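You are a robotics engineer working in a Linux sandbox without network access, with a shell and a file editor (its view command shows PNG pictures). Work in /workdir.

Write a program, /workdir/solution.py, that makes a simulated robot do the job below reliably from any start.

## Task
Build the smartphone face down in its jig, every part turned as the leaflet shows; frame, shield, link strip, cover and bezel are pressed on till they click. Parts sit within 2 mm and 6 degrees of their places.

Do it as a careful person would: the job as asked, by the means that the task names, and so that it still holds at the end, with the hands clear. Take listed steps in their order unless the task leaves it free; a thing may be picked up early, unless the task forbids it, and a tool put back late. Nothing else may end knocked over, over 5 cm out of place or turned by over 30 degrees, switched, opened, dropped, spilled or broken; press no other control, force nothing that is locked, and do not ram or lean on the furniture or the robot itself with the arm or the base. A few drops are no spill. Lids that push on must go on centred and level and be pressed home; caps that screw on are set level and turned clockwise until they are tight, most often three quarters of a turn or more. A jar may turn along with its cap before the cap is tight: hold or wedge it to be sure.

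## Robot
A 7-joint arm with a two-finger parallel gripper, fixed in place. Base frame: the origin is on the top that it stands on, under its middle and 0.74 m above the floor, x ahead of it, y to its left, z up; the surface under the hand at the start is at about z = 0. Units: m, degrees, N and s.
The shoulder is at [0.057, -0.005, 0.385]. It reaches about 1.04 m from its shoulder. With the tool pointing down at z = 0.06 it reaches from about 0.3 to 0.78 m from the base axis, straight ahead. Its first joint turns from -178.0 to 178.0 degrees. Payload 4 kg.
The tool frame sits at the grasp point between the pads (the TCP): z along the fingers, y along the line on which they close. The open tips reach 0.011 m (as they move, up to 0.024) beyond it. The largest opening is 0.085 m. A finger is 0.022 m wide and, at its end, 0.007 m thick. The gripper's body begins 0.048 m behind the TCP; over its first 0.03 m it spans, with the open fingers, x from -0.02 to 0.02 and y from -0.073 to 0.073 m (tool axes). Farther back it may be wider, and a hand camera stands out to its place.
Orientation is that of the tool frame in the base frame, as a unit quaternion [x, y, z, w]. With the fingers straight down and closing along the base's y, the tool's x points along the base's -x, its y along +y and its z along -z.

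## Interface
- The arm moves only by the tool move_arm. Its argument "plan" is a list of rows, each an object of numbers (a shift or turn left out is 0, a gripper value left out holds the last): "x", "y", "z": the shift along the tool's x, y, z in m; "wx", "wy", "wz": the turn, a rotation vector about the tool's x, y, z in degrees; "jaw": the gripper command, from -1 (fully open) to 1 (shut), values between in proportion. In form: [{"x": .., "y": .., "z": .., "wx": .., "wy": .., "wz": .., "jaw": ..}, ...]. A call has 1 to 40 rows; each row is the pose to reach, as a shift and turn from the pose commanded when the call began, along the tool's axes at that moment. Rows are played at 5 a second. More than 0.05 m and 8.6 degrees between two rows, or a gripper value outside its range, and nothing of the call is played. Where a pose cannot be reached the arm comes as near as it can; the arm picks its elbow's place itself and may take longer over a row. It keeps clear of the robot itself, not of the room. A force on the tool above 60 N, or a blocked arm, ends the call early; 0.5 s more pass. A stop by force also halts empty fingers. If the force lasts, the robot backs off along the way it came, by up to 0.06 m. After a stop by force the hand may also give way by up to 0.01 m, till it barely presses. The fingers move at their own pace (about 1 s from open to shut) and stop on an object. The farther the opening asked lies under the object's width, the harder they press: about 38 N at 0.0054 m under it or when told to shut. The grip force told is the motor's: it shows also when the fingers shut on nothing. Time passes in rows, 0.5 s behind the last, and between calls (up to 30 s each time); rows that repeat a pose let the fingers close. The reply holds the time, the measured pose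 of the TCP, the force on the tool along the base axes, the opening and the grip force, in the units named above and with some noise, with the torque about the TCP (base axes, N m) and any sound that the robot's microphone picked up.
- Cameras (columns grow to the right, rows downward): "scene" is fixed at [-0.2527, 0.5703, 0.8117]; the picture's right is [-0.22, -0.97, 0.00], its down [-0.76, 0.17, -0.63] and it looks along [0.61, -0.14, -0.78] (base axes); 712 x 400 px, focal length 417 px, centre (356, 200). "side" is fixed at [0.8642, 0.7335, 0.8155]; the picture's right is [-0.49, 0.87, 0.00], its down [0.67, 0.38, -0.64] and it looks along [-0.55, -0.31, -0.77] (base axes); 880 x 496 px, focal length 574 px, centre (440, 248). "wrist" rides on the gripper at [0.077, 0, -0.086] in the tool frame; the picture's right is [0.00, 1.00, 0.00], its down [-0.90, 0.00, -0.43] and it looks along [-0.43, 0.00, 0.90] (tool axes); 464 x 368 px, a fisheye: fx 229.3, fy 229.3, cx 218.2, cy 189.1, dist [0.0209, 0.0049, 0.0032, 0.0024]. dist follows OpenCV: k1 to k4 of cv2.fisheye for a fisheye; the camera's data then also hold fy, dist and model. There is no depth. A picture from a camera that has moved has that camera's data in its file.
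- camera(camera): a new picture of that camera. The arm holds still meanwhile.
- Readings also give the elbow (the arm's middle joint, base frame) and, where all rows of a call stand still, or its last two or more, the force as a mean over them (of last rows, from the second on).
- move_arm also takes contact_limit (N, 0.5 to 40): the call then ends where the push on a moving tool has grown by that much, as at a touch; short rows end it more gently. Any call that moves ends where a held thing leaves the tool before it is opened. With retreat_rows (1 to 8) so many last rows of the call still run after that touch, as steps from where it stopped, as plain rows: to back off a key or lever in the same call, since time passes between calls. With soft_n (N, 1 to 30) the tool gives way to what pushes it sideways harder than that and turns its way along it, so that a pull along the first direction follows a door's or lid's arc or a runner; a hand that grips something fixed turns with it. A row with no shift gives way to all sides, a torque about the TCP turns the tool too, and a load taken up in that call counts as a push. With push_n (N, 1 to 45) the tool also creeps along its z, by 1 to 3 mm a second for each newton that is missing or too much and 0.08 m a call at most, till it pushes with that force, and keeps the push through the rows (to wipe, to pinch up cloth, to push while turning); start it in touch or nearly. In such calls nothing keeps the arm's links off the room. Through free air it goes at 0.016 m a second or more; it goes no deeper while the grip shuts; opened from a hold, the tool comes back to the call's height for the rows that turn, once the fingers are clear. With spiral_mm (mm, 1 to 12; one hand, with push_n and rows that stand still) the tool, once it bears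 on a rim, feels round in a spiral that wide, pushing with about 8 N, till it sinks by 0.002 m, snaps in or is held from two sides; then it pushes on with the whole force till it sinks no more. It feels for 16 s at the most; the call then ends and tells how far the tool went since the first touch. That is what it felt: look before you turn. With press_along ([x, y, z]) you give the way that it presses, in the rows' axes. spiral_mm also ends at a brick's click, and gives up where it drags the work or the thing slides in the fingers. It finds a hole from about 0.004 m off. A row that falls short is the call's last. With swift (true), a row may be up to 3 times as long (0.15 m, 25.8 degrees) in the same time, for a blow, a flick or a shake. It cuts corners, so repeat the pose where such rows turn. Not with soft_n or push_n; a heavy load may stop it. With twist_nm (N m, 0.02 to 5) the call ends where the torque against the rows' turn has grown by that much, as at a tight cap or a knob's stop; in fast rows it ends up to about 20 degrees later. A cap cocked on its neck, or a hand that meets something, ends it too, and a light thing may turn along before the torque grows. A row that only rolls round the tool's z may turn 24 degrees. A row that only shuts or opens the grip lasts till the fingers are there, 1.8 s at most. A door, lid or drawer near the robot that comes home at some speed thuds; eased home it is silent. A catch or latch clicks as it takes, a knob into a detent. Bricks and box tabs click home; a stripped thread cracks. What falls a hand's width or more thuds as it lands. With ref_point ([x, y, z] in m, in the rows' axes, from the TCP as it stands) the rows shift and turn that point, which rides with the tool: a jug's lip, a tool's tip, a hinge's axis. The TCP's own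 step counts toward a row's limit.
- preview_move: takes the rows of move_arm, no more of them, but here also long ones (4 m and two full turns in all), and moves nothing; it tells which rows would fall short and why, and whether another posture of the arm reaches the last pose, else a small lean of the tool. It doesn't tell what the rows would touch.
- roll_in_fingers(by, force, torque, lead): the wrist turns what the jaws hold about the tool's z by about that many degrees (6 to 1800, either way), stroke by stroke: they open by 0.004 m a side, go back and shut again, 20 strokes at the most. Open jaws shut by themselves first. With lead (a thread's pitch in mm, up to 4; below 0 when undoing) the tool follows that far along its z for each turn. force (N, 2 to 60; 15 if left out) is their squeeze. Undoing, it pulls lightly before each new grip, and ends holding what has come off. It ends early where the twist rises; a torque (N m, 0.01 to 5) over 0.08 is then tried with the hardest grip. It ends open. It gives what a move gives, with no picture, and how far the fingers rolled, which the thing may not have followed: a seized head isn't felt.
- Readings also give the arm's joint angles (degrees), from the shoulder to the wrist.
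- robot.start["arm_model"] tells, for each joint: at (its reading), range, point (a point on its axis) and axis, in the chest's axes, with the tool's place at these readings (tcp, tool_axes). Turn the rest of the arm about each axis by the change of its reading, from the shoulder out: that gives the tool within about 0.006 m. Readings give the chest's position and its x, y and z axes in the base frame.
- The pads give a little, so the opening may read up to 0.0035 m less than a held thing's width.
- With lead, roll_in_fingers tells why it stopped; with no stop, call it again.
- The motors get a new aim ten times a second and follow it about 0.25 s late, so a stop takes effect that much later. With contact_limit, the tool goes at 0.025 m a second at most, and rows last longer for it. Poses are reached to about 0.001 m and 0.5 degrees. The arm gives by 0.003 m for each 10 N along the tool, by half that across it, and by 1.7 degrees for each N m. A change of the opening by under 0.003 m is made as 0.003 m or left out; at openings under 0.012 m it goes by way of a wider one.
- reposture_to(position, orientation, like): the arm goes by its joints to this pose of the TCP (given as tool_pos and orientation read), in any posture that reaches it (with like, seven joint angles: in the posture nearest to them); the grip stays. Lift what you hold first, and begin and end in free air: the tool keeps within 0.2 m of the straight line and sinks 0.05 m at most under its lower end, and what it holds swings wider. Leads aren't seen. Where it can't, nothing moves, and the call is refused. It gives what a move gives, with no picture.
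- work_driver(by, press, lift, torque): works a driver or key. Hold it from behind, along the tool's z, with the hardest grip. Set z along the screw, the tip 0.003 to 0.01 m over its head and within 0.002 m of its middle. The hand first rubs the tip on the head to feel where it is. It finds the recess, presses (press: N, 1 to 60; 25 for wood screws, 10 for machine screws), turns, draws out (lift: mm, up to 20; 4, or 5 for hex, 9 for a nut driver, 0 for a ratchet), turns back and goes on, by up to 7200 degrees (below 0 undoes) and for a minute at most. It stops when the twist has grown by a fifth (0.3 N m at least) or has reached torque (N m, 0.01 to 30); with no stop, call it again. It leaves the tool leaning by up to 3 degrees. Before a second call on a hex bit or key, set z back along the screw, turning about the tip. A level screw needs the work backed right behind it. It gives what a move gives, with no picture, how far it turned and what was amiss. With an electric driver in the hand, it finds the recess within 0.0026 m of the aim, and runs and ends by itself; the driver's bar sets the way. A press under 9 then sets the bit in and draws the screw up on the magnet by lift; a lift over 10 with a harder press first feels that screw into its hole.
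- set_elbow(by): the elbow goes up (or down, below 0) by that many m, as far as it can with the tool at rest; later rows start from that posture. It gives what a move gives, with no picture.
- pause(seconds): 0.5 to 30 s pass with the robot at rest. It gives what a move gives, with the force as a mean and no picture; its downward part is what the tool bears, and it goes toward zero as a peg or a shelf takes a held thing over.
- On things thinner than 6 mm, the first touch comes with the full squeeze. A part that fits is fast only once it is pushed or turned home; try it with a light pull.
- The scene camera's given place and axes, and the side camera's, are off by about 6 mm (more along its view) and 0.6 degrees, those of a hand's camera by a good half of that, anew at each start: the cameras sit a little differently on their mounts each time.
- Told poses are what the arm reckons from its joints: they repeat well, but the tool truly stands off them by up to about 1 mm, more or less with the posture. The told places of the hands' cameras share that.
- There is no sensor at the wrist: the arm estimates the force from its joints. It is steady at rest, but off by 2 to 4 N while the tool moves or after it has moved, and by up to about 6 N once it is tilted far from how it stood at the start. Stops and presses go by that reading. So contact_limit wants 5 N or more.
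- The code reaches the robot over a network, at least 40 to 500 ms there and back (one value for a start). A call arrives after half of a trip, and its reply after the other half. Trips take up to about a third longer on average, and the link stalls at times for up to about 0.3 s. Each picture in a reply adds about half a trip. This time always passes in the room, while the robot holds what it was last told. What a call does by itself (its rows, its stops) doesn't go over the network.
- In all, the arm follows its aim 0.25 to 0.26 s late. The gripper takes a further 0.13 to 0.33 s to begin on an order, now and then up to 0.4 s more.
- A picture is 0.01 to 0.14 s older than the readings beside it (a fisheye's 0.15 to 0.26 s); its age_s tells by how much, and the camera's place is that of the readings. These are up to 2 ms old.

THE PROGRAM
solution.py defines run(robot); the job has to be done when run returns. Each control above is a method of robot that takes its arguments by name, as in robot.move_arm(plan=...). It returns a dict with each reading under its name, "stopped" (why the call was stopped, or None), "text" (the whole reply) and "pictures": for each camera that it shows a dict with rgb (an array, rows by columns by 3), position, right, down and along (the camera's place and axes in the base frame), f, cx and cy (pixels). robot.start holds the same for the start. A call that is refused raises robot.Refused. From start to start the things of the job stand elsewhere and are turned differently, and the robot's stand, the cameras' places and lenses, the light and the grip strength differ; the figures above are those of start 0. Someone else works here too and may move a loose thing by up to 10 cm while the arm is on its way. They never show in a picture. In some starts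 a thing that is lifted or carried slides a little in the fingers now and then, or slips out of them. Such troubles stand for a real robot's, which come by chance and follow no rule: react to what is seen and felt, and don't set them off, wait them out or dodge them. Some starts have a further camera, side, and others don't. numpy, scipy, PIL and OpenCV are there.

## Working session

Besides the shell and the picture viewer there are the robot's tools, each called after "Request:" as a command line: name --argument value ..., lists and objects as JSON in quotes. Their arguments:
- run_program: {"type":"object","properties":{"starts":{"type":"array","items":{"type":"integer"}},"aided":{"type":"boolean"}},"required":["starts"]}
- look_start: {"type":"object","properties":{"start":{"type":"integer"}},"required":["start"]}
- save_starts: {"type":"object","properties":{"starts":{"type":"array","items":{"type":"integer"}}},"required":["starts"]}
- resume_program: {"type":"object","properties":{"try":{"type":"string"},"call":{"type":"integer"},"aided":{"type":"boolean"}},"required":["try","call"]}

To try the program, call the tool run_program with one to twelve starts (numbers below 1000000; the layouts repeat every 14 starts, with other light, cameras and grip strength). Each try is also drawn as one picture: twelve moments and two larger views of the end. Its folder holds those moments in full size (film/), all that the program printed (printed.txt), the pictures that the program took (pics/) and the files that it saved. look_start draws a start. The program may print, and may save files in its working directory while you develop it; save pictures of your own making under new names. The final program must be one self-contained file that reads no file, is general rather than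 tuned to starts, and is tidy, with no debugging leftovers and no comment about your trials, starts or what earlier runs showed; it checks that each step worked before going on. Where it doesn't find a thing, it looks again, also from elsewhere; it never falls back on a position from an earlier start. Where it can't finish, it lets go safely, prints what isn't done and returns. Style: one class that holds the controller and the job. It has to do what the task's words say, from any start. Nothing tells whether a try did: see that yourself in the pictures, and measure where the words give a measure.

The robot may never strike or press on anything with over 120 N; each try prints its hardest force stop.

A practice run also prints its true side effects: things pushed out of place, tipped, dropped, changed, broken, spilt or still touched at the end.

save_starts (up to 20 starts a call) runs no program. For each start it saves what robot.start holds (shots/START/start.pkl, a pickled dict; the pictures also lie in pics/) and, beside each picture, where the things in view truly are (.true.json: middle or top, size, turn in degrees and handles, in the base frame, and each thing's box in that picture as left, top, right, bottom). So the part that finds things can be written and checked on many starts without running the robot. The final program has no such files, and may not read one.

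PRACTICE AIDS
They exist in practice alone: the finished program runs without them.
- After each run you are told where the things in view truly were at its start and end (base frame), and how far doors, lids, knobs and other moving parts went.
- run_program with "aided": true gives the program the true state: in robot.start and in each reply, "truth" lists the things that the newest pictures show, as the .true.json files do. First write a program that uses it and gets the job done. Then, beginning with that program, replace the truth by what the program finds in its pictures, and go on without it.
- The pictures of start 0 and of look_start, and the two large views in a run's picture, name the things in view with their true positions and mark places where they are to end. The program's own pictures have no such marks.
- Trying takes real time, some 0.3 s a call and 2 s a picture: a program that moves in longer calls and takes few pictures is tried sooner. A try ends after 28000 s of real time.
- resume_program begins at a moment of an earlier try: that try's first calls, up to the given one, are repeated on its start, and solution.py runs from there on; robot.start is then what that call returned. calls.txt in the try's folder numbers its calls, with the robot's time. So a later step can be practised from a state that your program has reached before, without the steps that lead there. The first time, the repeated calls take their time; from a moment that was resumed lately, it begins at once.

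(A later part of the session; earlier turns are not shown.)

```bash
cd /workdir && cat src/40_find.py
```

```text
    # ------------------------------------------------------------------ getting to know the bench

    def find_jig(self):
        """Finds the jig from afar and confirms it from above."""
        self.glide(self.shifted(self.tool, (0, 0, max(0, .38 - self.tool[2, 3]))))
        for bearing in (None, -50, 0, 50):
            if bearing is not None:
                self.swing(self.pose(self.shoulder + .4 * self.pose(turn=(0, 0, bearing * DEG))[:3, 0]) @ FACE_DOWN)
            found = [guess for view in self.fixed_views() + [self.picture()]
                     for guess in self.candidates('jig', view, (.35, 0), .6, PAD[2], 2)]
            for _, guess in sorted(found, key=lambda guess: -guess[0])[:2]:
                with contextlib.suppress(OutOfReach):
                    view = self.look_at(guess[:3, 3], .47)
                    pose, share = self.sight_jig(view, guess)
                    if share > .4 and self.colour_score('jig', pose, [view]) > .35:
                        return pose
        raise Trouble('the jig is nowhere to be seen')

    def sight_jig(self, view, guess):
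        pose = self.candidates('jig', view, guess[:3, 3], .13, PAD[2], 1)[0][1]
        return self.fit('jig', pose, [view], (20, 20, 10, 2, 2, 10), (10, 8, 6, 4, 3, 2))

    def calibrate(self, jig):
        """Learns from the jig how the hand camera truly sits and how it shows colours."""
        views, sightings = [], []
        first = 2.3 if self.joints[6] > 0 else -2.3
        for distance, side, share in ((.25, 0, 1), (.14, 15, 1), (.14, -15, .33), (.25, 0, -.33), (.14, 15, -.33), (.14, -15, -1)):
            views.append(self.look_at(self.apply(jig, PAD), distance, side, first * share))
            jig = self.level(self.sight_jig(views[-1], jig)[0])
            sightings.append(jig[:3, 3].copy())
        rows = [np.c_[np.eye(3), -self.eye_of(view)[:3, :3]] for view in views] + [np.eye(6)[2], .05 * np.eye(6)[3:]]
        solution = np.linalg.lstsq(np.vstack(rows), np.concatenate(sightings + [np.zeros(4)]), rcond=None)[0]
        jig[:3, 3], self.mount = solution[:3], self.mount @ self.pose(solution[3:])
        jig, _ = self.fit('jig', jig, views, (5, 5, 1, .3, .3, 3), (6, 5, 4, 3, 2), calibrate=True)
        jig[2, 3] = self.feel_height(self.apply(jig, PAD)) - PAD[2]
        jig, share = self.fit('jig', self.level(jig), views, (5, 5, .005, .3, .3, 3), (5, 4, 3, 2, 2), calibrate=True)
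        if share < .55:
            raise Trouble('the views of the jig do not agree')
        margin = np.stack(np.meshgrid((-.042, .042), np.linspace(-.06, .06, 30), .0135), -1).reshape(-1, 3)
        slate = np.median(np.vstack([self.colours_at(view, self.apply(jig, margin)) for view in views]), 0)
        self.balance = self.balance * np.float32(COLOURS['slate'][0] / slate * np.sqrt(slate.mean() / 85))
        label = np.stack(np.meshgrid(np.linspace(-.03, .03, 40), np.linspace(-.079, -.071, 8), .0135), -1).reshape(-1, 3)
        self.poses['jig'] = max((self.level(jig) @ self.pose(turn=(0, 0, turn)) for turn in (0, np.pi)), key=lambda end: sum(
            self.colours_at(view, self.apply(end, label)).mean(1).std() for view in views[::3]))
        self.table = jig[2, 3]

    def colours_at(self, view, points):
        return self.sample(view, self.project(view, points)[0][None])[0]

    def feel_height(self, point):
        """The height at which the shut fingers touch a surface that is seen at a point."""
        self.open_to(0)
        tool = self.pose(point + (0, 0, self.tip_reach(0)), (0, 0, self.yaw_of(self.tool @ FACE_DOWN))) @ FACE_DOWN
        self.travel(tool)
        self.glide(self.shifted(tool, (0, 0, .008)), step=.008)
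        self.glide(self.shifted(tool, (0, 0, -.012)), step=.6 * MM, contact_limit=6)
        touched = self.reply['stopped']
        height = self.tool[2, 3] - self.tip_reach(0)
        self.glide(self.lifted(self.tool), step=.012)
        self.open_to(.085)
        if not touched:
            raise Trouble('the fingers felt nothing where the jig was seen')
        return height

    def fixed_views(self):
        """New pictures from the cameras that stand in the room."""
        return [self.view_of(self.robot.camera(camera=name)['pictures'][name]) for name in self.cameras]

    def survey(self, rows=(-.04,)):
        """Looks over the bench on both sides of the jig."""
        self.overview = []
        for y, x in itertools.product(rows, (0, -.22, -.44, .22, .44)):
            with contextlib.suppress(OutOfReach):
                self.overview.append(self.look_at(self.apply(self.poses['jig'], np.array([x, y, .01])), .27))

    def overview_of(self, pose, radius=.24):
        return [view for view in self.overview if np.linalg.norm((view['middle'] - pose[:3, 3])[:2]) < radius]

    def find_leaflet(self):
        """Finds the leaflet, which leans back behind the jig, by its pale face and the table round its foot."""
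        lean = self.pose(turn=(62 * DEG, 0, 0)) @ self.pose((0, LEAFLET[1], 0))
        face = self.apply(lean, np.stack(np.meshgrid(np.linspace(-.2, .2, 15), (-.14, -.125, -.08), 0), -1).reshape(-1, 3))
        ground = np.array([(x, y, 0) for x in np.linspace(-.2, .2, 15) for y in (-.008, -.02)]
                          + [(a * x, y, 0) for a in (-1, 1) for x in (.22, .235) for y in (0, .01, .02)])
        options = np.array([self.poses['jig'] @ self.pose((x, y, 0), (0, 0, yaw * DEG)) for x, y, yaw in itertools.product(
            np.arange(-.12, .121, .015), np.arange(.11, .3, .01), range(-27, 28, 3))])
        points = np.einsum('nij,pj->npi', options[:, :3, :3], np.r_[face, ground]) + options[:, None, :3, 3]
        score = 0
        for view in self.fixed_views() + self.overview:
            pixels, seen = self.project(view, points)
            rgb = self.sample(view, pixels)
            paleness = self.likeness(rgb, 'white') - self.likeness(rgb, 'table')
            score = score + (seen * paleness) @ np.r_[np.ones(len(face)), -np.ones(len(ground))]
        self.leaflet = options[np.argmax(score)] @ lean

    def find_trays(self):
        """Finds the two blue trays. The small one is known by the parts on its stands."""
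        found = sorted((guess for view in self.overview for guess in self.candidates(
            'large tray', view, view['middle'], .12, .008, 1)), key=lambda guess: -guess[0])
        first = found[0][1]
        second = next((pose for _, pose in found if np.linalg.norm(pose[:3, 3] - first[:3, 3]) > .25), first)
        options = []
        for places in ((first, second), (second, first)):
            for name, pose in zip(TRAYS, places):
                pose[2, 3] = self.table
                self.poses[name] = self.turned_like(name, pose, self.poses['jig'])
                self.track_tray(name, self.overview_of(pose, .3), 15)
            stocked = sum(self.colour_score(name, self.stand_of(name), self.overview_of(self.stand_of(name))) for name in STANDS)
            options.append((stocked, dict(self.poses)))
        self.poses = max(options, key=lambda option: option[0])[1]

    def track_tray(self, name, views, slack):
        """Corrects a tray's pose, which may be off by about slack mm."""
        pose, share = self.fit(name, self.poses[name], views, (slack, slack, .01, .01, .01, slack / 2),
                               (14, 12, 9, 6, 4, 3, 2) if slack > 5 else (6, 4, 3, 2), self.occluders(name, self.poses[name]))
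        if slack > 5 or share > .4:
            self.poses[name] = pose

    # ------------------------------------------------------------------ what lies where

    def rests_on(self, name, base):
        """Whether a thing is the base, or has been fitted onto it directly or through others."""
        return name == base or name in self.fitted and self.rests_on(self.seats[name][0], base)

    def place(self, name, pose):
        """Notes a thing's pose, and moves along what has been fitted onto it."""
        moved = pose @ np.linalg.inv(self.poses[name])
        for other in self.poses:
            if self.rests_on(other, name):
                self.poses[other] = moved @ self.poses[other]

    def seat_of(self, name):
        base, place = self.seats[name]
        return self.poses[base] @ self.pose(np.array(place) * MM)

    def stand_of(self, name):
        return self.poses['small tray'] @ self.pose(np.r_[STANDS[name][:2], 11] * MM)

    def top_of(self, name, pose):
        return self.apply(pose, np.array([0, 0, self.models[name]['points'][:, 2].mean()]))

    def underside(self, name, pose, margin=0.0):
        """Points all over a part's underside, and as far beyond its edges as the margin says."""
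        sides = [np.linspace(-half, half, int(half / .002) + 4) for half in self.models[name]['size'][:2] / 2 + margin]
        return self.apply(pose, np.stack(np.meshgrid(*sides, 0), -1).reshape(-1, 3))

    def turned_like(self, name, pose, reference):
        """Of the turns in which a thing looks the same, the one nearest to a reference."""
        step = 2 * np.pi / SYMMETRY.get(name, 1)
        return pose @ self.pose(turn=(0, 0, step * round((self.yaw_of(reference) - self.yaw_of(pose)) / step)))

    def headroom(self, points, *without):
        """How far points lie above the table and, for the lower ones, above the things on it, each along its own up."""
        room = points[:, 2] - self.table
        low = np.flatnonzero(room < room.min() + .045)
        points = points[low]
        least, most = points.min(0), points.max(0)
        for name, pose in self.poses.items():
            model = self.models[name]
            near = (np.maximum(least - pose[:3, 3], pose[:3, 3] - most)[:2] < .71 * model['size'].max()).all()
            if near and not any(self.rests_on(name, other) for other in without):
                local = (points - pose[:3, 3]) @ pose[:3, :3]
                over = (abs(local[:, :2]) < model['size'][:2] / 2).all(1)
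                if over.any():
                    tops = np.append(model['shape'][:, 5], -1)[self.top_plate(model, local[over, :2])]
                    room[low[over]] = np.minimum(room[low[over]], local[over, 2] - tops)
        return room

    def rested(self, name, pose, view=None):
        """Where a part would come to rest if it sank through a pose, straight down or along a view's line of sight."""
        way = self.eye_of(view)[:3, 3] - self.top_of(name, pose) if view else np.array([0, 0, 1])
        for height in np.arange(.044, -MM, -2 * MM):
            lowered = self.shifted(pose, way / way[2] * (self.table + height - pose[2, 3]))
            if np.quantile(self.headroom(self.underside(name, lowered, -MM), name), .25) < MM:
                break
        return lowered

    def let_lie(self, name):
        """Notes how a part is likely to lie after it has left the fingers."""
        own = self.poses[name] @ self.models[name]['frame']
        pose, self.models[name] = max(((own @ np.linalg.inv(model['frame']), model) for model in self.attitudes[name]),
                                      key=lambda option: option[0][2, 2])
        self.place(name, self.rested(name, self.level(pose)))

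    def upright(self, name):
        return self.models[name] is self.attitudes[name][0]

    def loose(self, *without):
        return [name for name in PARTS if name in self.poses and name not in self.fitted and name not in without]

    def lying_on(self, name):
        """The loose parts that lie on a part."""
        size, back = self.models[name]['size'], np.linalg.inv(self.poses[name])
        points = {other: self.underside(other, back @ self.poses[other], -MM) for other in self.loose(name)}
        return [other for other, local in points.items()
                if ((abs(local[:, :2]) < size[:2] / 2).all(1) & (local[:, 2] > size[2] / 2)).any()]

    def occluders(self, name, pose):
        """The boxes of the parts that may hide some of a thing at a pose."""
        moved, reach = pose @ np.linalg.inv(self.poses.get(name, pose)), .09 + .6 * self.models[name]['size'].max()
        return [self.boxes_of(other, moved @ self.poses[other] if self.rests_on(other, name) else self.poses[other])
                for other in PARTS if other in self.poses and other not in (name, self.seats.get(name, ('',))[0])
                and (self.rests_on(other, name) or np.linalg.norm((self.poses[other] - pose)[:2, 3]) < reach)]

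    # ------------------------------------------------------------------ finding parts

    def plausibility(self, name, pose):
        """Whether a part could be at a pose, from 0 to 1: not inside other things, which may look like it, nor in the air."""
        model = self.models[name]
        if model['size'].max() > .1:
            return 1.0
        points = self.underside(name, pose @ self.pose((0, 0, min(.75 * model['flank'], 4.5 * MM))), -1.5 * MM)
        bridging = self.fitted & {'link strip'}
        room = self.headroom(points, name, *bridging)
        in_fixed = (self.headroom(points, name, *bridging, *self.loose()) < 0).mean()
        afloat = room.min() > model['flank'] + .008 and 'cover' in self.poses
        doubt = (1 - .4 * (room < 0).mean()) if self.upright(name) else .75 * (room > 0).mean() ** 3
        if name == 'shield':
            doubt *= 1 - .8 * self.share_over('orange', points)
        lean = self.tilt_of(pose) / ((28 + 22 * abs(model['frame'][2, 2])) * DEG)
        return doubt * (1 - in_fixed) ** 3 * (.4 if afloat else 1) / (1 + lean ** 4)

    def share_over(self, colour, points):
        """The share of the points that lie over a loose part where that has some colour."""
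        over = np.zeros(len(points), bool)
        for name in self.loose():
            plates = self.top_plate(self.models[name], self.apply(np.linalg.inv(self.poses[name]), points)[:, :2])
            over |= np.array(self.models[name]['colours'] + [''])[plates] == colour
        return over.mean()

    def rate(self, name, start, views, spread, reaches):
        """Fits a part to views from a starting pose: (rating from 0 to 1, pose)."""
        pose, share = self.fit(name, start, views, spread, reaches, self.occluders(name, start))
        colours = self.colour_score(name, pose, views, self.occluders(name, pose)) ** (1 if self.upright(name) else 2)
        return share * colours * self.plausibility(name, pose), pose

    def guesses(self, name, views, stand=False):
        """The poses in which wide views may show a part, best first: (rating, pose)."""
        found = sorted(((score, pose, view) for view in views for score, pose in self.candidates(
            name, view, view['middle'], .16, self.table + .015, 3)), key=lambda guess: -guess[0])
        tries = [(self.stand_of(name), (4, 4, .2, .2, .2, 2), .5)] if stand else []
        tries += [(self.rested(name, pose, view), (8, 8, 5, 8, 8, 10), 0) for _, pose, view in found[:10]]
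        rated = []
        for pose, spread, bonus in tries:
            if len(rated) < 6 and all(np.linalg.norm(pose[:2, 3] - other[:2, 3]) > .008 for _, other in rated):
                near = [view for view in views if np.linalg.norm((view['middle'] - pose[:3, 3])[:2]) < .24] or views
                rating, pose = self.rate(name, pose, near, spread, (6, 4, 3, 2, 2))
                rated.append(((rating + .1 * bonus) * (1 + bonus), pose))
        return sorted(rated, key=lambda guess: -guess[0])

    def take_stock(self):
        """Notes where the overview shows each part."""
        for name in sorted(PARTS, key=lambda name: (name == 'cover', -self.models[name]['size'].prod())):
            self.poses[name] = self.turned_like(name, self.guesses(name, self.overview, name in STANDS)[0][1], self.poses['jig'])

    def search(self, name, views):
        """The places at which wide views may show a part, however it lies, best first."""
        noted, found = self.models[name], []
        for self.models[name] in self.attitudes[name]:
            found += self.guesses(name, views)
            if max(rating for rating, _ in found) > .5:
                break
        self.models[name], places = noted, []
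        for rating, pose in sorted(found, key=lambda guess: -guess[0]):
            if rating > .05 and all(np.linalg.norm((pose - other)[:2, 3]) > .02 for other in places):
                places.append(pose)
        return places[:3]

    def refine(self, name, start, views):
        """The fit to close views from a starting pose: (rating, pose). Lying flat is the likelier way."""
        pose, _ = self.fit(name, start, views, (8, 8, 8, 20, 20, 12), (10, 8, 6, 4), self.occluders(name, start))
        rating, pose = self.rate(name, pose, views, (4, 4, 4, 10, 10, 8), (3, 2, 2))
        if self.tilt_of(pose) < 9 * DEG or not self.upright(name):
            favour = 1.05 if self.upright(name) else 1.3
            flat_rating, flat = self.rate(name, self.level(pose), views, (2, 2, 2, .05, .05, 3), (4, 3, 2, 2))
            if favour * flat_rating > rating:
                return favour * flat_rating, flat
        return rating, pose

    def shows_hollow(self, name, pose, views):
        """Whether a can lies with its open side up: then its inner walls show as a dark line within a bright rim."""
        size = self.models[name]['size']
        inset, along = np.meshgrid(np.arange(-3.5, 3.5, .25) * MM, np.linspace(-.3, .3, 25), indexing='ij')
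        depths = []
        for view, axis, side in itertools.product(views, (0, 1), (-1, 1)):
            plan = np.stack([side * (size[axis] / 2 - inset), along * size[1 - axis]][::1 - 2 * axis], -1)
            rgb = self.sample(view, self.project(view, self.apply(pose, np.insert(plan, 2, size[2], -1)))[0])
            red = rgb[..., 0]
            rim = np.maximum.accumulate(red * (red > rgb[..., 1:].max(-1) + 8))
            floor = np.maximum.accumulate(red[::-1])[::-1]
            depths.append((np.maximum(np.minimum(rim, floor) - red, 0).max(0) / red.max(0)).mean())
        self.log('hollow', np.round(depths, 2))
        return np.median(depths) > .03

    def recognise(self, name, guess, views):
        """The best fit of a part to close views of a place, however it lies: (rating, pose, model)."""
        noted, rated, doubt = self.models[name], [], 1
        point = views[0]['middle']
        for model in self.attitudes[name]:
            self.models[name] = model
            found = [pose for _, pose in self.candidates(name, views[0], point, .035, point[2], 2)]
            for index, start in enumerate([guess] + found[:1] + [self.rested(name, pose, views[0]) for pose in found]):
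                if index < 2 or max(entry[0] for entry in rated) < .5:
                    for turn in (0, np.pi / 2) if name == 'shield' else (0,):
                        rating, pose = self.refine(name, start @ self.pose(turn=(0, 0, turn)), views)
                        known = model is noted and not self.upright(name) and np.linalg.norm((pose - guess)[:2, 3]) < .005
                        rated.append((rating * (1.5 if known else doubt), pose, model))
            if self.upright(name):
                doubt = 1 - max(entry[0] for entry in rated)
                if doubt < .6:
                    break
        rating, pose, model = max(rated, key=lambda entry: entry[0])
        if name == 'shield' and abs(model['frame'][2, 2]) > .5:
            self.models[name] = model
            self.models[name] = model = self.attitudes[name][int(self.shows_hollow(name, pose, views))]
            pose = pose if self.upright(name) else self.refine(name, pose, views)[1]
        self.models[name] = noted
        return rating, pose, model

    def grounded(self, name, pose, views):
        """The pose with its height taken from what the part lies on, where that is near the height that was seen."""
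        gap = self.headroom(self.underside(name, pose, -1.5 * MM), name, *self.lying_on(name)).min()
        if abs(gap) > 2 * MM or name in CLICKING and self.distance_to_seat(name, pose) < .005:
            return pose
        return self.fit(name, self.shifted(pose, (0, 0, -gap)), views, (2, 2, .02, .05, .05, 2), (3, 2, 2), self.occluders(name, pose))[0]

    def distance_to_seat(self, name, pose):
        return np.linalg.norm((pose - self.seat_of(name))[:2, 3])

    def inspect(self, name, guess, spin):
        """Looks closely at a place from two sides: (rating, pose, model, views)."""
        point, distance = self.top_of(name, guess), .135 + .2 * max(0, self.models[name]['size'].max() - .03)
        views = [self.look_at(point, distance, side, spin) for side in (-17, 17)]
        return (*self.recognise(name, guess, views), views)

    def leads(self, name):
        """Where a part may be: where it was last seen, then near there, then anywhere on the bench."""
        yield self.poses[name]
        print(f'looking for the {name}')
        place = self.poses[name][:3, 3]
        with contextlib.suppress(OutOfReach):
            if np.linalg.norm(place - self.poses['jig'][:3, 3]) < .12:
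                self.find_phone()
            yield from self.search(name, [self.look_at(place, .24, side) for side in (-12, 12)])
        for rows in ((-.04,), (.06, -.14), (.02, -.22)):
            self.survey(rows)
            for tray in TRAYS:
                self.track_tray(tray, self.overview_of(self.poses[tray], .3), 15)
            yield from self.search(name, self.overview)

    def locate(self, name):
        """Finds a part precisely, and returns the views that show it or what covers it."""
        best = 0, None, None, None
        for count, guess in enumerate(self.leads(name)):
            with contextlib.suppress(OutOfReach):
                found = self.inspect(name, guess, self.likely_spin(name, guess))
                if found[0] > .15 and np.linalg.norm((found[1] - guess)[:2, 3]) > .015:
                    found = self.inspect(name, found[1], None)
                self.log('RATING', name, round(found[0], 2), fmt(found[1]), fmt(found[2]['frame']) if found[2]['frame'][2, 2] < 1 else '')
                best = max(best, found, key=lambda entry: entry[0])
                if best[0] > min(.36, .42 - .02 * count):
                    break
                if self.lying_on(name) and name not in self.astray:
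                    return found[3]
        rating, pose, model, views = best
        if rating < .18:
            raise Stuck(f'the {name} is nowhere to be seen')
        self.models[name] = model
        self.astray.discard(name)
        self.place(name, self.turned_like(name, pose, self.poses['jig']) if self.upright(name) else pose)
        for tray in TRAYS:
            if np.linalg.norm((self.poses[tray] - pose)[:2, 3]) < .17:
                self.track_tray(tray, views, 3)
        self.place(name, self.grounded(name, self.poses[name], views))
        return views

    def likely_spin(self, name, pose):
        """The last joint's angle at which the hand is likely to take a part, so that it can look from there."""
        plan = self.distance_to_seat(name, pose) > .005 and self.plan_grip(name, pose, self.seat_of(name), ask=False)
        return self.spin_of(pose @ plan['hold']) if plan else None

    def track_phone(self, views):
        """Corrects the poses of the jig and of the large parts that show in it. Returns how well the jig was seen."""
        on_top = ('cover',) if 'cover' in self.fitted else ('frame', 'main board') if 'frame' in self.fitted else ('display',)
        shares = []
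        for name in ['jig'] + [name for name in on_top if name in self.fitted]:
            slack = 3 if name == 'jig' or self.seats[name][0] == 'battery' else .5
            pose, share = self.fit(name, self.poses[name], views, (slack, slack, .4 if name == 'jig' else .2, .1, .1, slack),
                                   (6, 4, 3, 2, 2) if slack > 1 else (2, 2, 2), self.occluders(name, self.poses[name]))
            shares.append(share)
            if share > .4:
                self.place(name, self.level(pose))
        return shares[0]

    def find_phone(self):
        """Finds the jig again after it has been moved."""
        view = self.look_at(self.poses['jig'][:3, 3], .35)
        sightings = []
        for name in {'jig', 'display', 'frame', 'cover'} & (self.fitted | {'jig'}):
            for _, pose in self.candidates(name, view, self.poses['jig'][:3, 3], .13, self.top_of(name, self.poses[name])[2], 2):
                pose = self.shifted(pose, (0, 0, self.table - pose[2, 3]))
                pose = min((pose @ self.pose(turn=(0, 0, turn)) for turn in (0, np.pi)),
                           key=lambda end: np.linalg.norm(self.gap(self.poses['jig'], end)[1]))
                sightings.append(self.fit('jig', pose, [view], (20, 20, .1, .1, .1, 10), (10, 8, 6, 4, 3, 2)))
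        pose, share = max(sightings, key=lambda sighting: sighting[1])
        if share > .3:
            self.place('jig', self.level(pose))

    def anchored(self, name, view):
        """The view with its camera's place corrected, so that what a part is set on shows where it is noted."""
        noted, base = dict(self.poses), self.seats[name][0]
        self.track_phone([view])
        moved, self.poses = noted[base] @ np.linalg.inv(self.poses[base]), noted
        return dict(view, mounted=moved @ view['mounted'])

    def misfit(self, name, views):
        """How far a part lies off its seat: sideways (m), in its turn (rad), and upward at its highest corner (m)."""
        self.track_phone(views)
        views = [self.anchored(name, view) for view in views]
        pose = self.poses[name]
        self.place(name, self.fit(name, pose, views, (2, 2, 2, 5, 5, 5), (3, 2, 2), self.occluders(name, pose))[0])
        between = np.linalg.inv(self.seat_of(name)) @ self.poses[name]
        self.log('MISFIT', name, fmt(between), 'rise', round(self.underside(name, between)[:, 2].max() / MM, 2))
        return abs(between[:2, 3]).max(), abs(self.yaw_of(between)), self.underside(name, between)[:, 2].max()
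```

```bash
cd /workdir && cat src/50_plan.py
```

```text
    # ------------------------------------------------------------------ choosing a grip

    @functools.lru_cache(maxsize=64)
    def finger_points(self, width, play, inset=-.3 * MM, half=.0117):
        """Points on the finger tips all the way from holding a width to being play wider, and on the rest of the hand."""
        across = np.arange(-inset, 8 * MM + play / 2, 1.2 * MM)
        reach = self.tip_reach(width + 2 * np.clip(across - 7 * MM, 0, play / 2))
        tips = [(x, side * (width / 2 + y), z) for x in np.linspace(-half, half, 17) for side in (-1, 1)
                for y, z in zip(across, reach)]
        flanks = [(x, y, z - rise) for x, y, z in tips if abs(x) == half for rise in (.003, .007, .012, .018, .026)]
        return np.r_[tips, flanks, self.hand_points(width + play)[8:]]

    def hold_pose(self, width, turn, offset=0.0, pitch=0.0, roll=0.0):
        """The tool's pose on a part, with the lowest corner of its finger tips level with the part's underside."""
        pose = self.pose(turn=(0, 0, turn)) @ self.pose((offset, 0, 0)) @ FACE_DOWN @ self.pose(turn=(roll, 0, 0))
        pose = pose @ self.pose(turn=(0, pitch, 0)) @ self.pose((.011 * np.clip(pitch / .35, -1, 1), 0, BLUNT - self.tip_reach(width)))
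        corners = np.array([(x, y, self.tip_reach(width)) for x in (-.011, .011) for y in (-width / 2, width / 2)])
        return self.shifted(pose, (0, 0, -self.apply(pose, corners)[:, 2].min()))

    @functools.lru_cache(maxsize=None)
    def ways_to_hold(self, width, length):
        """The ways to put the fingers round a plate, plainest first, as arrays:
        the cost, the width held, the pitch, the roll, the pose for taking and the pose once the pads have squared it.
        """
        ways = []
        for quarter, share, pitch, roll in itertools.product(
                range(4), np.linspace(-1, 1, 9), range(-50, 61, 10), (0, -3, 3, -6, 6, -10, 10, -15, 15)):
            across, along = (width, length) if quarter % 2 else (length, width)
            if across < .061:
                span = max(min(.4 * along, along / 2 - 2.5 * MM), 6 * MM * (abs(pitch) < 20))
                holds = [self.hold_pose(across, quarter * np.pi / 2, share * span, pitch * DEG, lean * DEG) for lean in (roll, 0)]
                cost = share ** 2 * (1 + 10 * span) + max(pitch / 15, -pitch / 12) + abs(roll) / 3
                ways.append((cost, across, pitch * DEG, roll * DEG, *holds))
        return [np.array(column) for column in zip(*sorted(ways, key=lambda way: way[0]))]

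    def plan_grip(self, name, pose, seat=None, ask=True):
        """The best way to take a part that lies at a pose and to set it on a seat, if one is given; or None."""
        flank = self.models[name]['flank']
        ways = self.ways_to_hold(*self.models[name]['shape'][0, 2:4])
        ends = np.array([pose @ ways[4]] + ([] if seat is None else [seat @ ways[5]]))
        stretches = np.linalg.norm(self.wrist_of(ends), axis=-1)
        usable = ((stretches > .247) & (stretches < .729) & (ends[..., 2, 2] < -.45) & (abs(ends[..., 2, 1]) < .6)).all(0)
        costs = ways[0] + 60 * np.maximum(0, stretches - .7).sum(0)
        best, failed = dict(cost=np.inf), [hold for other, hold in self.failed_holds if other == name]
        for index in sorted(np.flatnonzero(usable), key=lambda index: costs[index]):
            cost, (width, pitch, roll, taking, setting) = costs[index], (column[index] for column in ways[1:])
            if cost >= best['cost']:
                break
            top = flank - BLUNT * np.cos(pitch) - width * abs(np.sin(roll))
            lift = -self.headroom(self.apply(pose @ taking, self.finger_points(width, PLAY)), name).min() / pose[2, 2]
            lift, drop = max(lift, top - min(3 * MM + 2 * MM * abs(pitch), flank + .4 * MM)), 0
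            if seat is not None and lift < top + .5 * MM:
                needed = -self.headroom(self.apply(seat @ setting, self.finger_points(width, RELEASE, .5 * MM)), name).min()
                if seat[2, 2] > .9:
                    wanted = min(needed + .3 * MM, max(top - 2 * MM, needed - MM), top - (1.6 + .3 * len(failed)) * MM)
                    lift = max(lift, wanted, needed - 2.5 * MM)
                drop = max(0, needed - lift * seat[2, 2])
            bite = top - lift
            hold = self.shifted(taking, (0, 0, lift))
            firmness = bite / MM + np.interp(abs(pitch) / DEG, *PITCH_BITE)
            cost += 4 * (1 + len(failed)) * max(0, 1.2 - firmness) + max(0, 2 - bite / MM) + drop / MM
            cost += sum(1.5 for earlier in failed if abs(earlier - hold)[:3, :3].max() < .1)
            if bite < -.5 * MM or drop > 2.6 * MM or cost >= best['cost']:
                continue
            tools = [pose @ hold] + ([] if seat is None else [seat @ self.shifted(setting, (0, 0, lift))])
            tools += [self.lifted(tool) for tool in tools]
            joints = list(itertools.takewhile(lambda found: found is not None, (next(self.postures(tool), None) for tool in tools)))
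            if len(joints) == len(tools):
                cost += sum(abs(posture[2]) / 2 + max(0, abs(posture[6]) - 2.8) / 2
                            + (posture[3] > 125 * DEG and abs(posture[4]) > 70 * DEG) for posture in joints)
                cost += .1 * (abs(joints[0][6] - self.joints[6]) + abs(joints[1][6] - joints[0][6]))
                if cost < best['cost'] and (not ask or all(self.reaches(tool) for tool in tools)):
                    best = dict(cost=cost, hold=hold, width=width, bite=bite)
        return best if 'hold' in best else None

    def free_spots(self, name, room=0.0):
        """Poses on the trays' stands where a part would lie firmly with some room round it, nearest first."""
        stands = [self.poses['large tray'] @ self.pose((x, 0, .011)) for x in (0, .046, .092)]
        stands += [self.stand_of(other) for other in STANDS]
        feet = CORNERS * np.append(self.models[name]['size'][:2] * ((.3, .48) if name == 'cover' else .3) + room, 0)
        spots = [stand @ self.pose(turn=(0, 0, turn)) for stand in stands for turn in np.arange(4) * np.pi / 2]
        return sorted((spot for spot in spots if abs(self.headroom(self.apply(spot, feet), name)).max() < .5 * MM
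                       and self.headroom(self.underside(name, spot, 3 * MM + room), name).min() > -.5 * MM),
                      key=lambda spot: np.linalg.norm((spot - self.poses[name])[:2, 3]))

    def plan_move(self, name, spots):
        """The best grip for moving a part to one of some spots, each given with a cost of its own; or None."""
        plans = [(self.plan_grip(name, self.poses[name], spot, ask=False), spot, extra) for spot, extra in spots]
        best = dict(cost=np.inf)
        for cost, spot, extra in sorted(((plan['cost'] + extra, spot, extra) for plan, spot, extra in plans if plan),
                                        key=lambda option: option[0]):
            plan = cost < best['cost'] and self.plan_grip(name, self.poses[name], spot)
            if plan and plan['cost'] + extra < best['cost']:
                best = dict(plan, spot=spot, cost=plan['cost'] + extra)
        return best if 'spot' in best else None

    def plan_detour(self, name):
        """The best grip for moving a part to a free spot, from which it can go on to its seat; or None."""
        upright, spots = self.upright(name), []
        for spot in self.free_spots(name, 0 if upright else .011)[:12]:
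            onward = self.plan_grip(name, spot, self.seat_of(name) if upright else None, ask=False)
            if onward and (upright or np.linalg.norm((spot - self.poses[name])[:2, 3]) > .02):
                spots.append((spot, onward['cost'] + 1))
        return self.plan_move(name, spots)

    def plan_righting(self, name):
        """The best grip for turning a part from its face onto an edge, or from an edge upright, on a free spot; or None.
        A part that is too thin to stand is let go a little higher up, and leaning so far that it topples upright.
        """
        up, thin = self.models[name]['frame'][:3, 2], self.models[name]['size'][2] < 3.5 * MM
        turns = np.radians(TUMBLES[1:]) * (1.25 if thin else 1) if up[2] < -.5 else [np.cross(up, (0, 0, 60 * DEG))]
        spots = []
        for spot, turn in itertools.product(self.free_spots(name, .011)[:12], turns):
            corners = self.apply(self.pose(turn=turn), self.corners_of(name))
            spot = spot @ self.pose(-np.append(corners.mean(0)[:2], corners[:, 2].min() - .014 * thin), turn)
            spots.append((spot, 2 * np.linalg.norm((spot - self.poses[name])[:2, 3])))
        return self.plan_move(name, spots)

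    # ------------------------------------------------------------------ choosing a push

    def awkwardness(self, name, pose):
        """How hard a part would be to pick up at a pose. Where it can't be, the less the arm falls short the better."""
        plan = self.plan_grip(name, pose, ask=False)
        holds = self.ways_to_hold(*self.models[name]['shape'][0, 2:4])[5]
        stretch = np.linalg.norm(self.wrist_of(pose @ holds), axis=1).min()
        cramped = 40 * max(0, .3 - np.linalg.norm((pose[:3, 3] - self.shoulder)[:2]))
        return cramped + (plan['cost'] if plan else 30 + 300 * max(0, stretch - .68))

    def push_poses(self, name, yaw, contact, way):
        """The tool's poses before and after it pushes a point on the side of a part with that yaw along a way,
        with the lower of its two fingers as it leans outward; or None.
        """
        direction, top = way / np.linalg.norm(way), contact[2] + self.models[name]['flank']
        fingers = self.finger_points(PUSH_OPENING, 0)
        for lean, turn in itertools.product((24, 32, 40), (-np.pi / 2, np.pi / 2)):
            tool = self.pose(turn=self.outward(contact) * lean * DEG) @ self.pose(turn=(0, 0, yaw + turn)) @ FACE_DOWN
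            points = self.apply(tool, fingers)
            tool = self.shifted(tool, np.append(contact[:2], top - .007) - points[points[:, 2].argmin()])
            points = self.apply(tool, fingers)
            ahead = ((points[points[:, 2] < top] - contact) @ direction).max()
            path = [self.shifted(tool, share * way - (ahead + 3 * MM * (1 - share)) * direction) for share in (0, .5, 1)]
            lift = max(0, 1.5 * MM - min(self.headroom(self.apply(stop, fingers), name).min() for stop in path))
            path = [self.shifted(stop, (0, 0, lift)) for stop in path[::2]]
            if lift < 4 * MM and all(self.reaches(stop) for stop in path + [self.lifted(path[0])]):
                return path
        return None

    def shoves(self, name, pose):
        """The ways to move a part on from a pose without lifting it: (effort, the pose that it is likely to end in, the action).
        A finger that pulls a tall part toward the arm leans on its edge, and so drags it more than it turns it.
        """
        width, length, height = self.models[name]['size']
        inward = np.cross((0, 0, -1), self.outward(pose[:3, 3]))
        for share, bearing, turn in itertools.product((.1, .25, .5), range(0, 360, 60), (0, -25, 25) if length < SMALL else (0,)):
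            shift = share * max(.025, (width + length) / 2) * self.pose(turn=(0, 0, bearing * DEG))[:3, :3] @ inward
            goal = self.pose(pose[:3, 3] + shift, (0, 0, turn * DEG)) @ self.pose(-pose[:3, 3]) @ pose
            yield 1 + share + abs(turn) / 60, goal, functools.partial(self.slide, name, goal)
        for side, end, distance in itertools.product((-1, 1), (-1, 1), (.01, .02, .031)) if length > .1 else ():
            way = -side * distance * self.level(pose)[:3, 0]
            path = self.push_poses(name, self.yaw_of(pose), self.apply(pose, np.array([side * width / 2, .4 * end * length, 0])), way)
            turning = .2 if way @ inward > 0 and height > .006 else 1
            pivot = np.array([0, -.55 * end * length, 0])
            goal = pose @ self.pose(pivot, (0, 0, turning * side * end * distance / (.95 * length))) @ self.pose(-pivot)
            goal = self.shifted(goal, (1 - turning) * way)
            if path:
                yield 1, goal, functools.partial(self.push, name, goal, *path)

    def plan_shove(self, name):
        """The first of up to four shoves after which a part is easiest to pick up: (its awkwardness then, the action); or None."""
        sunk = min(0, self.headroom(self.underside(name, self.poses[name], -MM), name).min())
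        series, ends = [(0, 0, self.poses[name], None)], []
        for _ in range(4):
            options = []
            for _, spent, pose, first in series:
                for effort, goal, action in self.shoves(name, pose):
                    if all(self.headroom(self.underside(name, stop, -MM), name).min() > sunk - MM for stop in ((pose + goal) / 2, goal)):
                        effort += spent + sum(4 for other, earlier in self.shoved
                                              if other == name and abs(self.apply(earlier - goal, self.corners_of(name))).max() < .004)
                        options.append((self.awkwardness(name, goal) + effort, effort, goal, first or action))
            series = []
            for option in sorted(options, key=lambda option: option[0]):
                if len(series) < (2 if self.models[name]['size'].max() < SMALL else 5) and all(abs(self.apply(option[2] - kept[2], self.corners_of(name))).max() > .008 for kept in series):
                    series.append(option)
            ends += [(total, action) for total, _, _, action in series[:1]]
            if not series or series[0][0] - series[0][1] < AWKWARD:
                break
        return min(ends, key=lambda end: end[0], default=None)
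```

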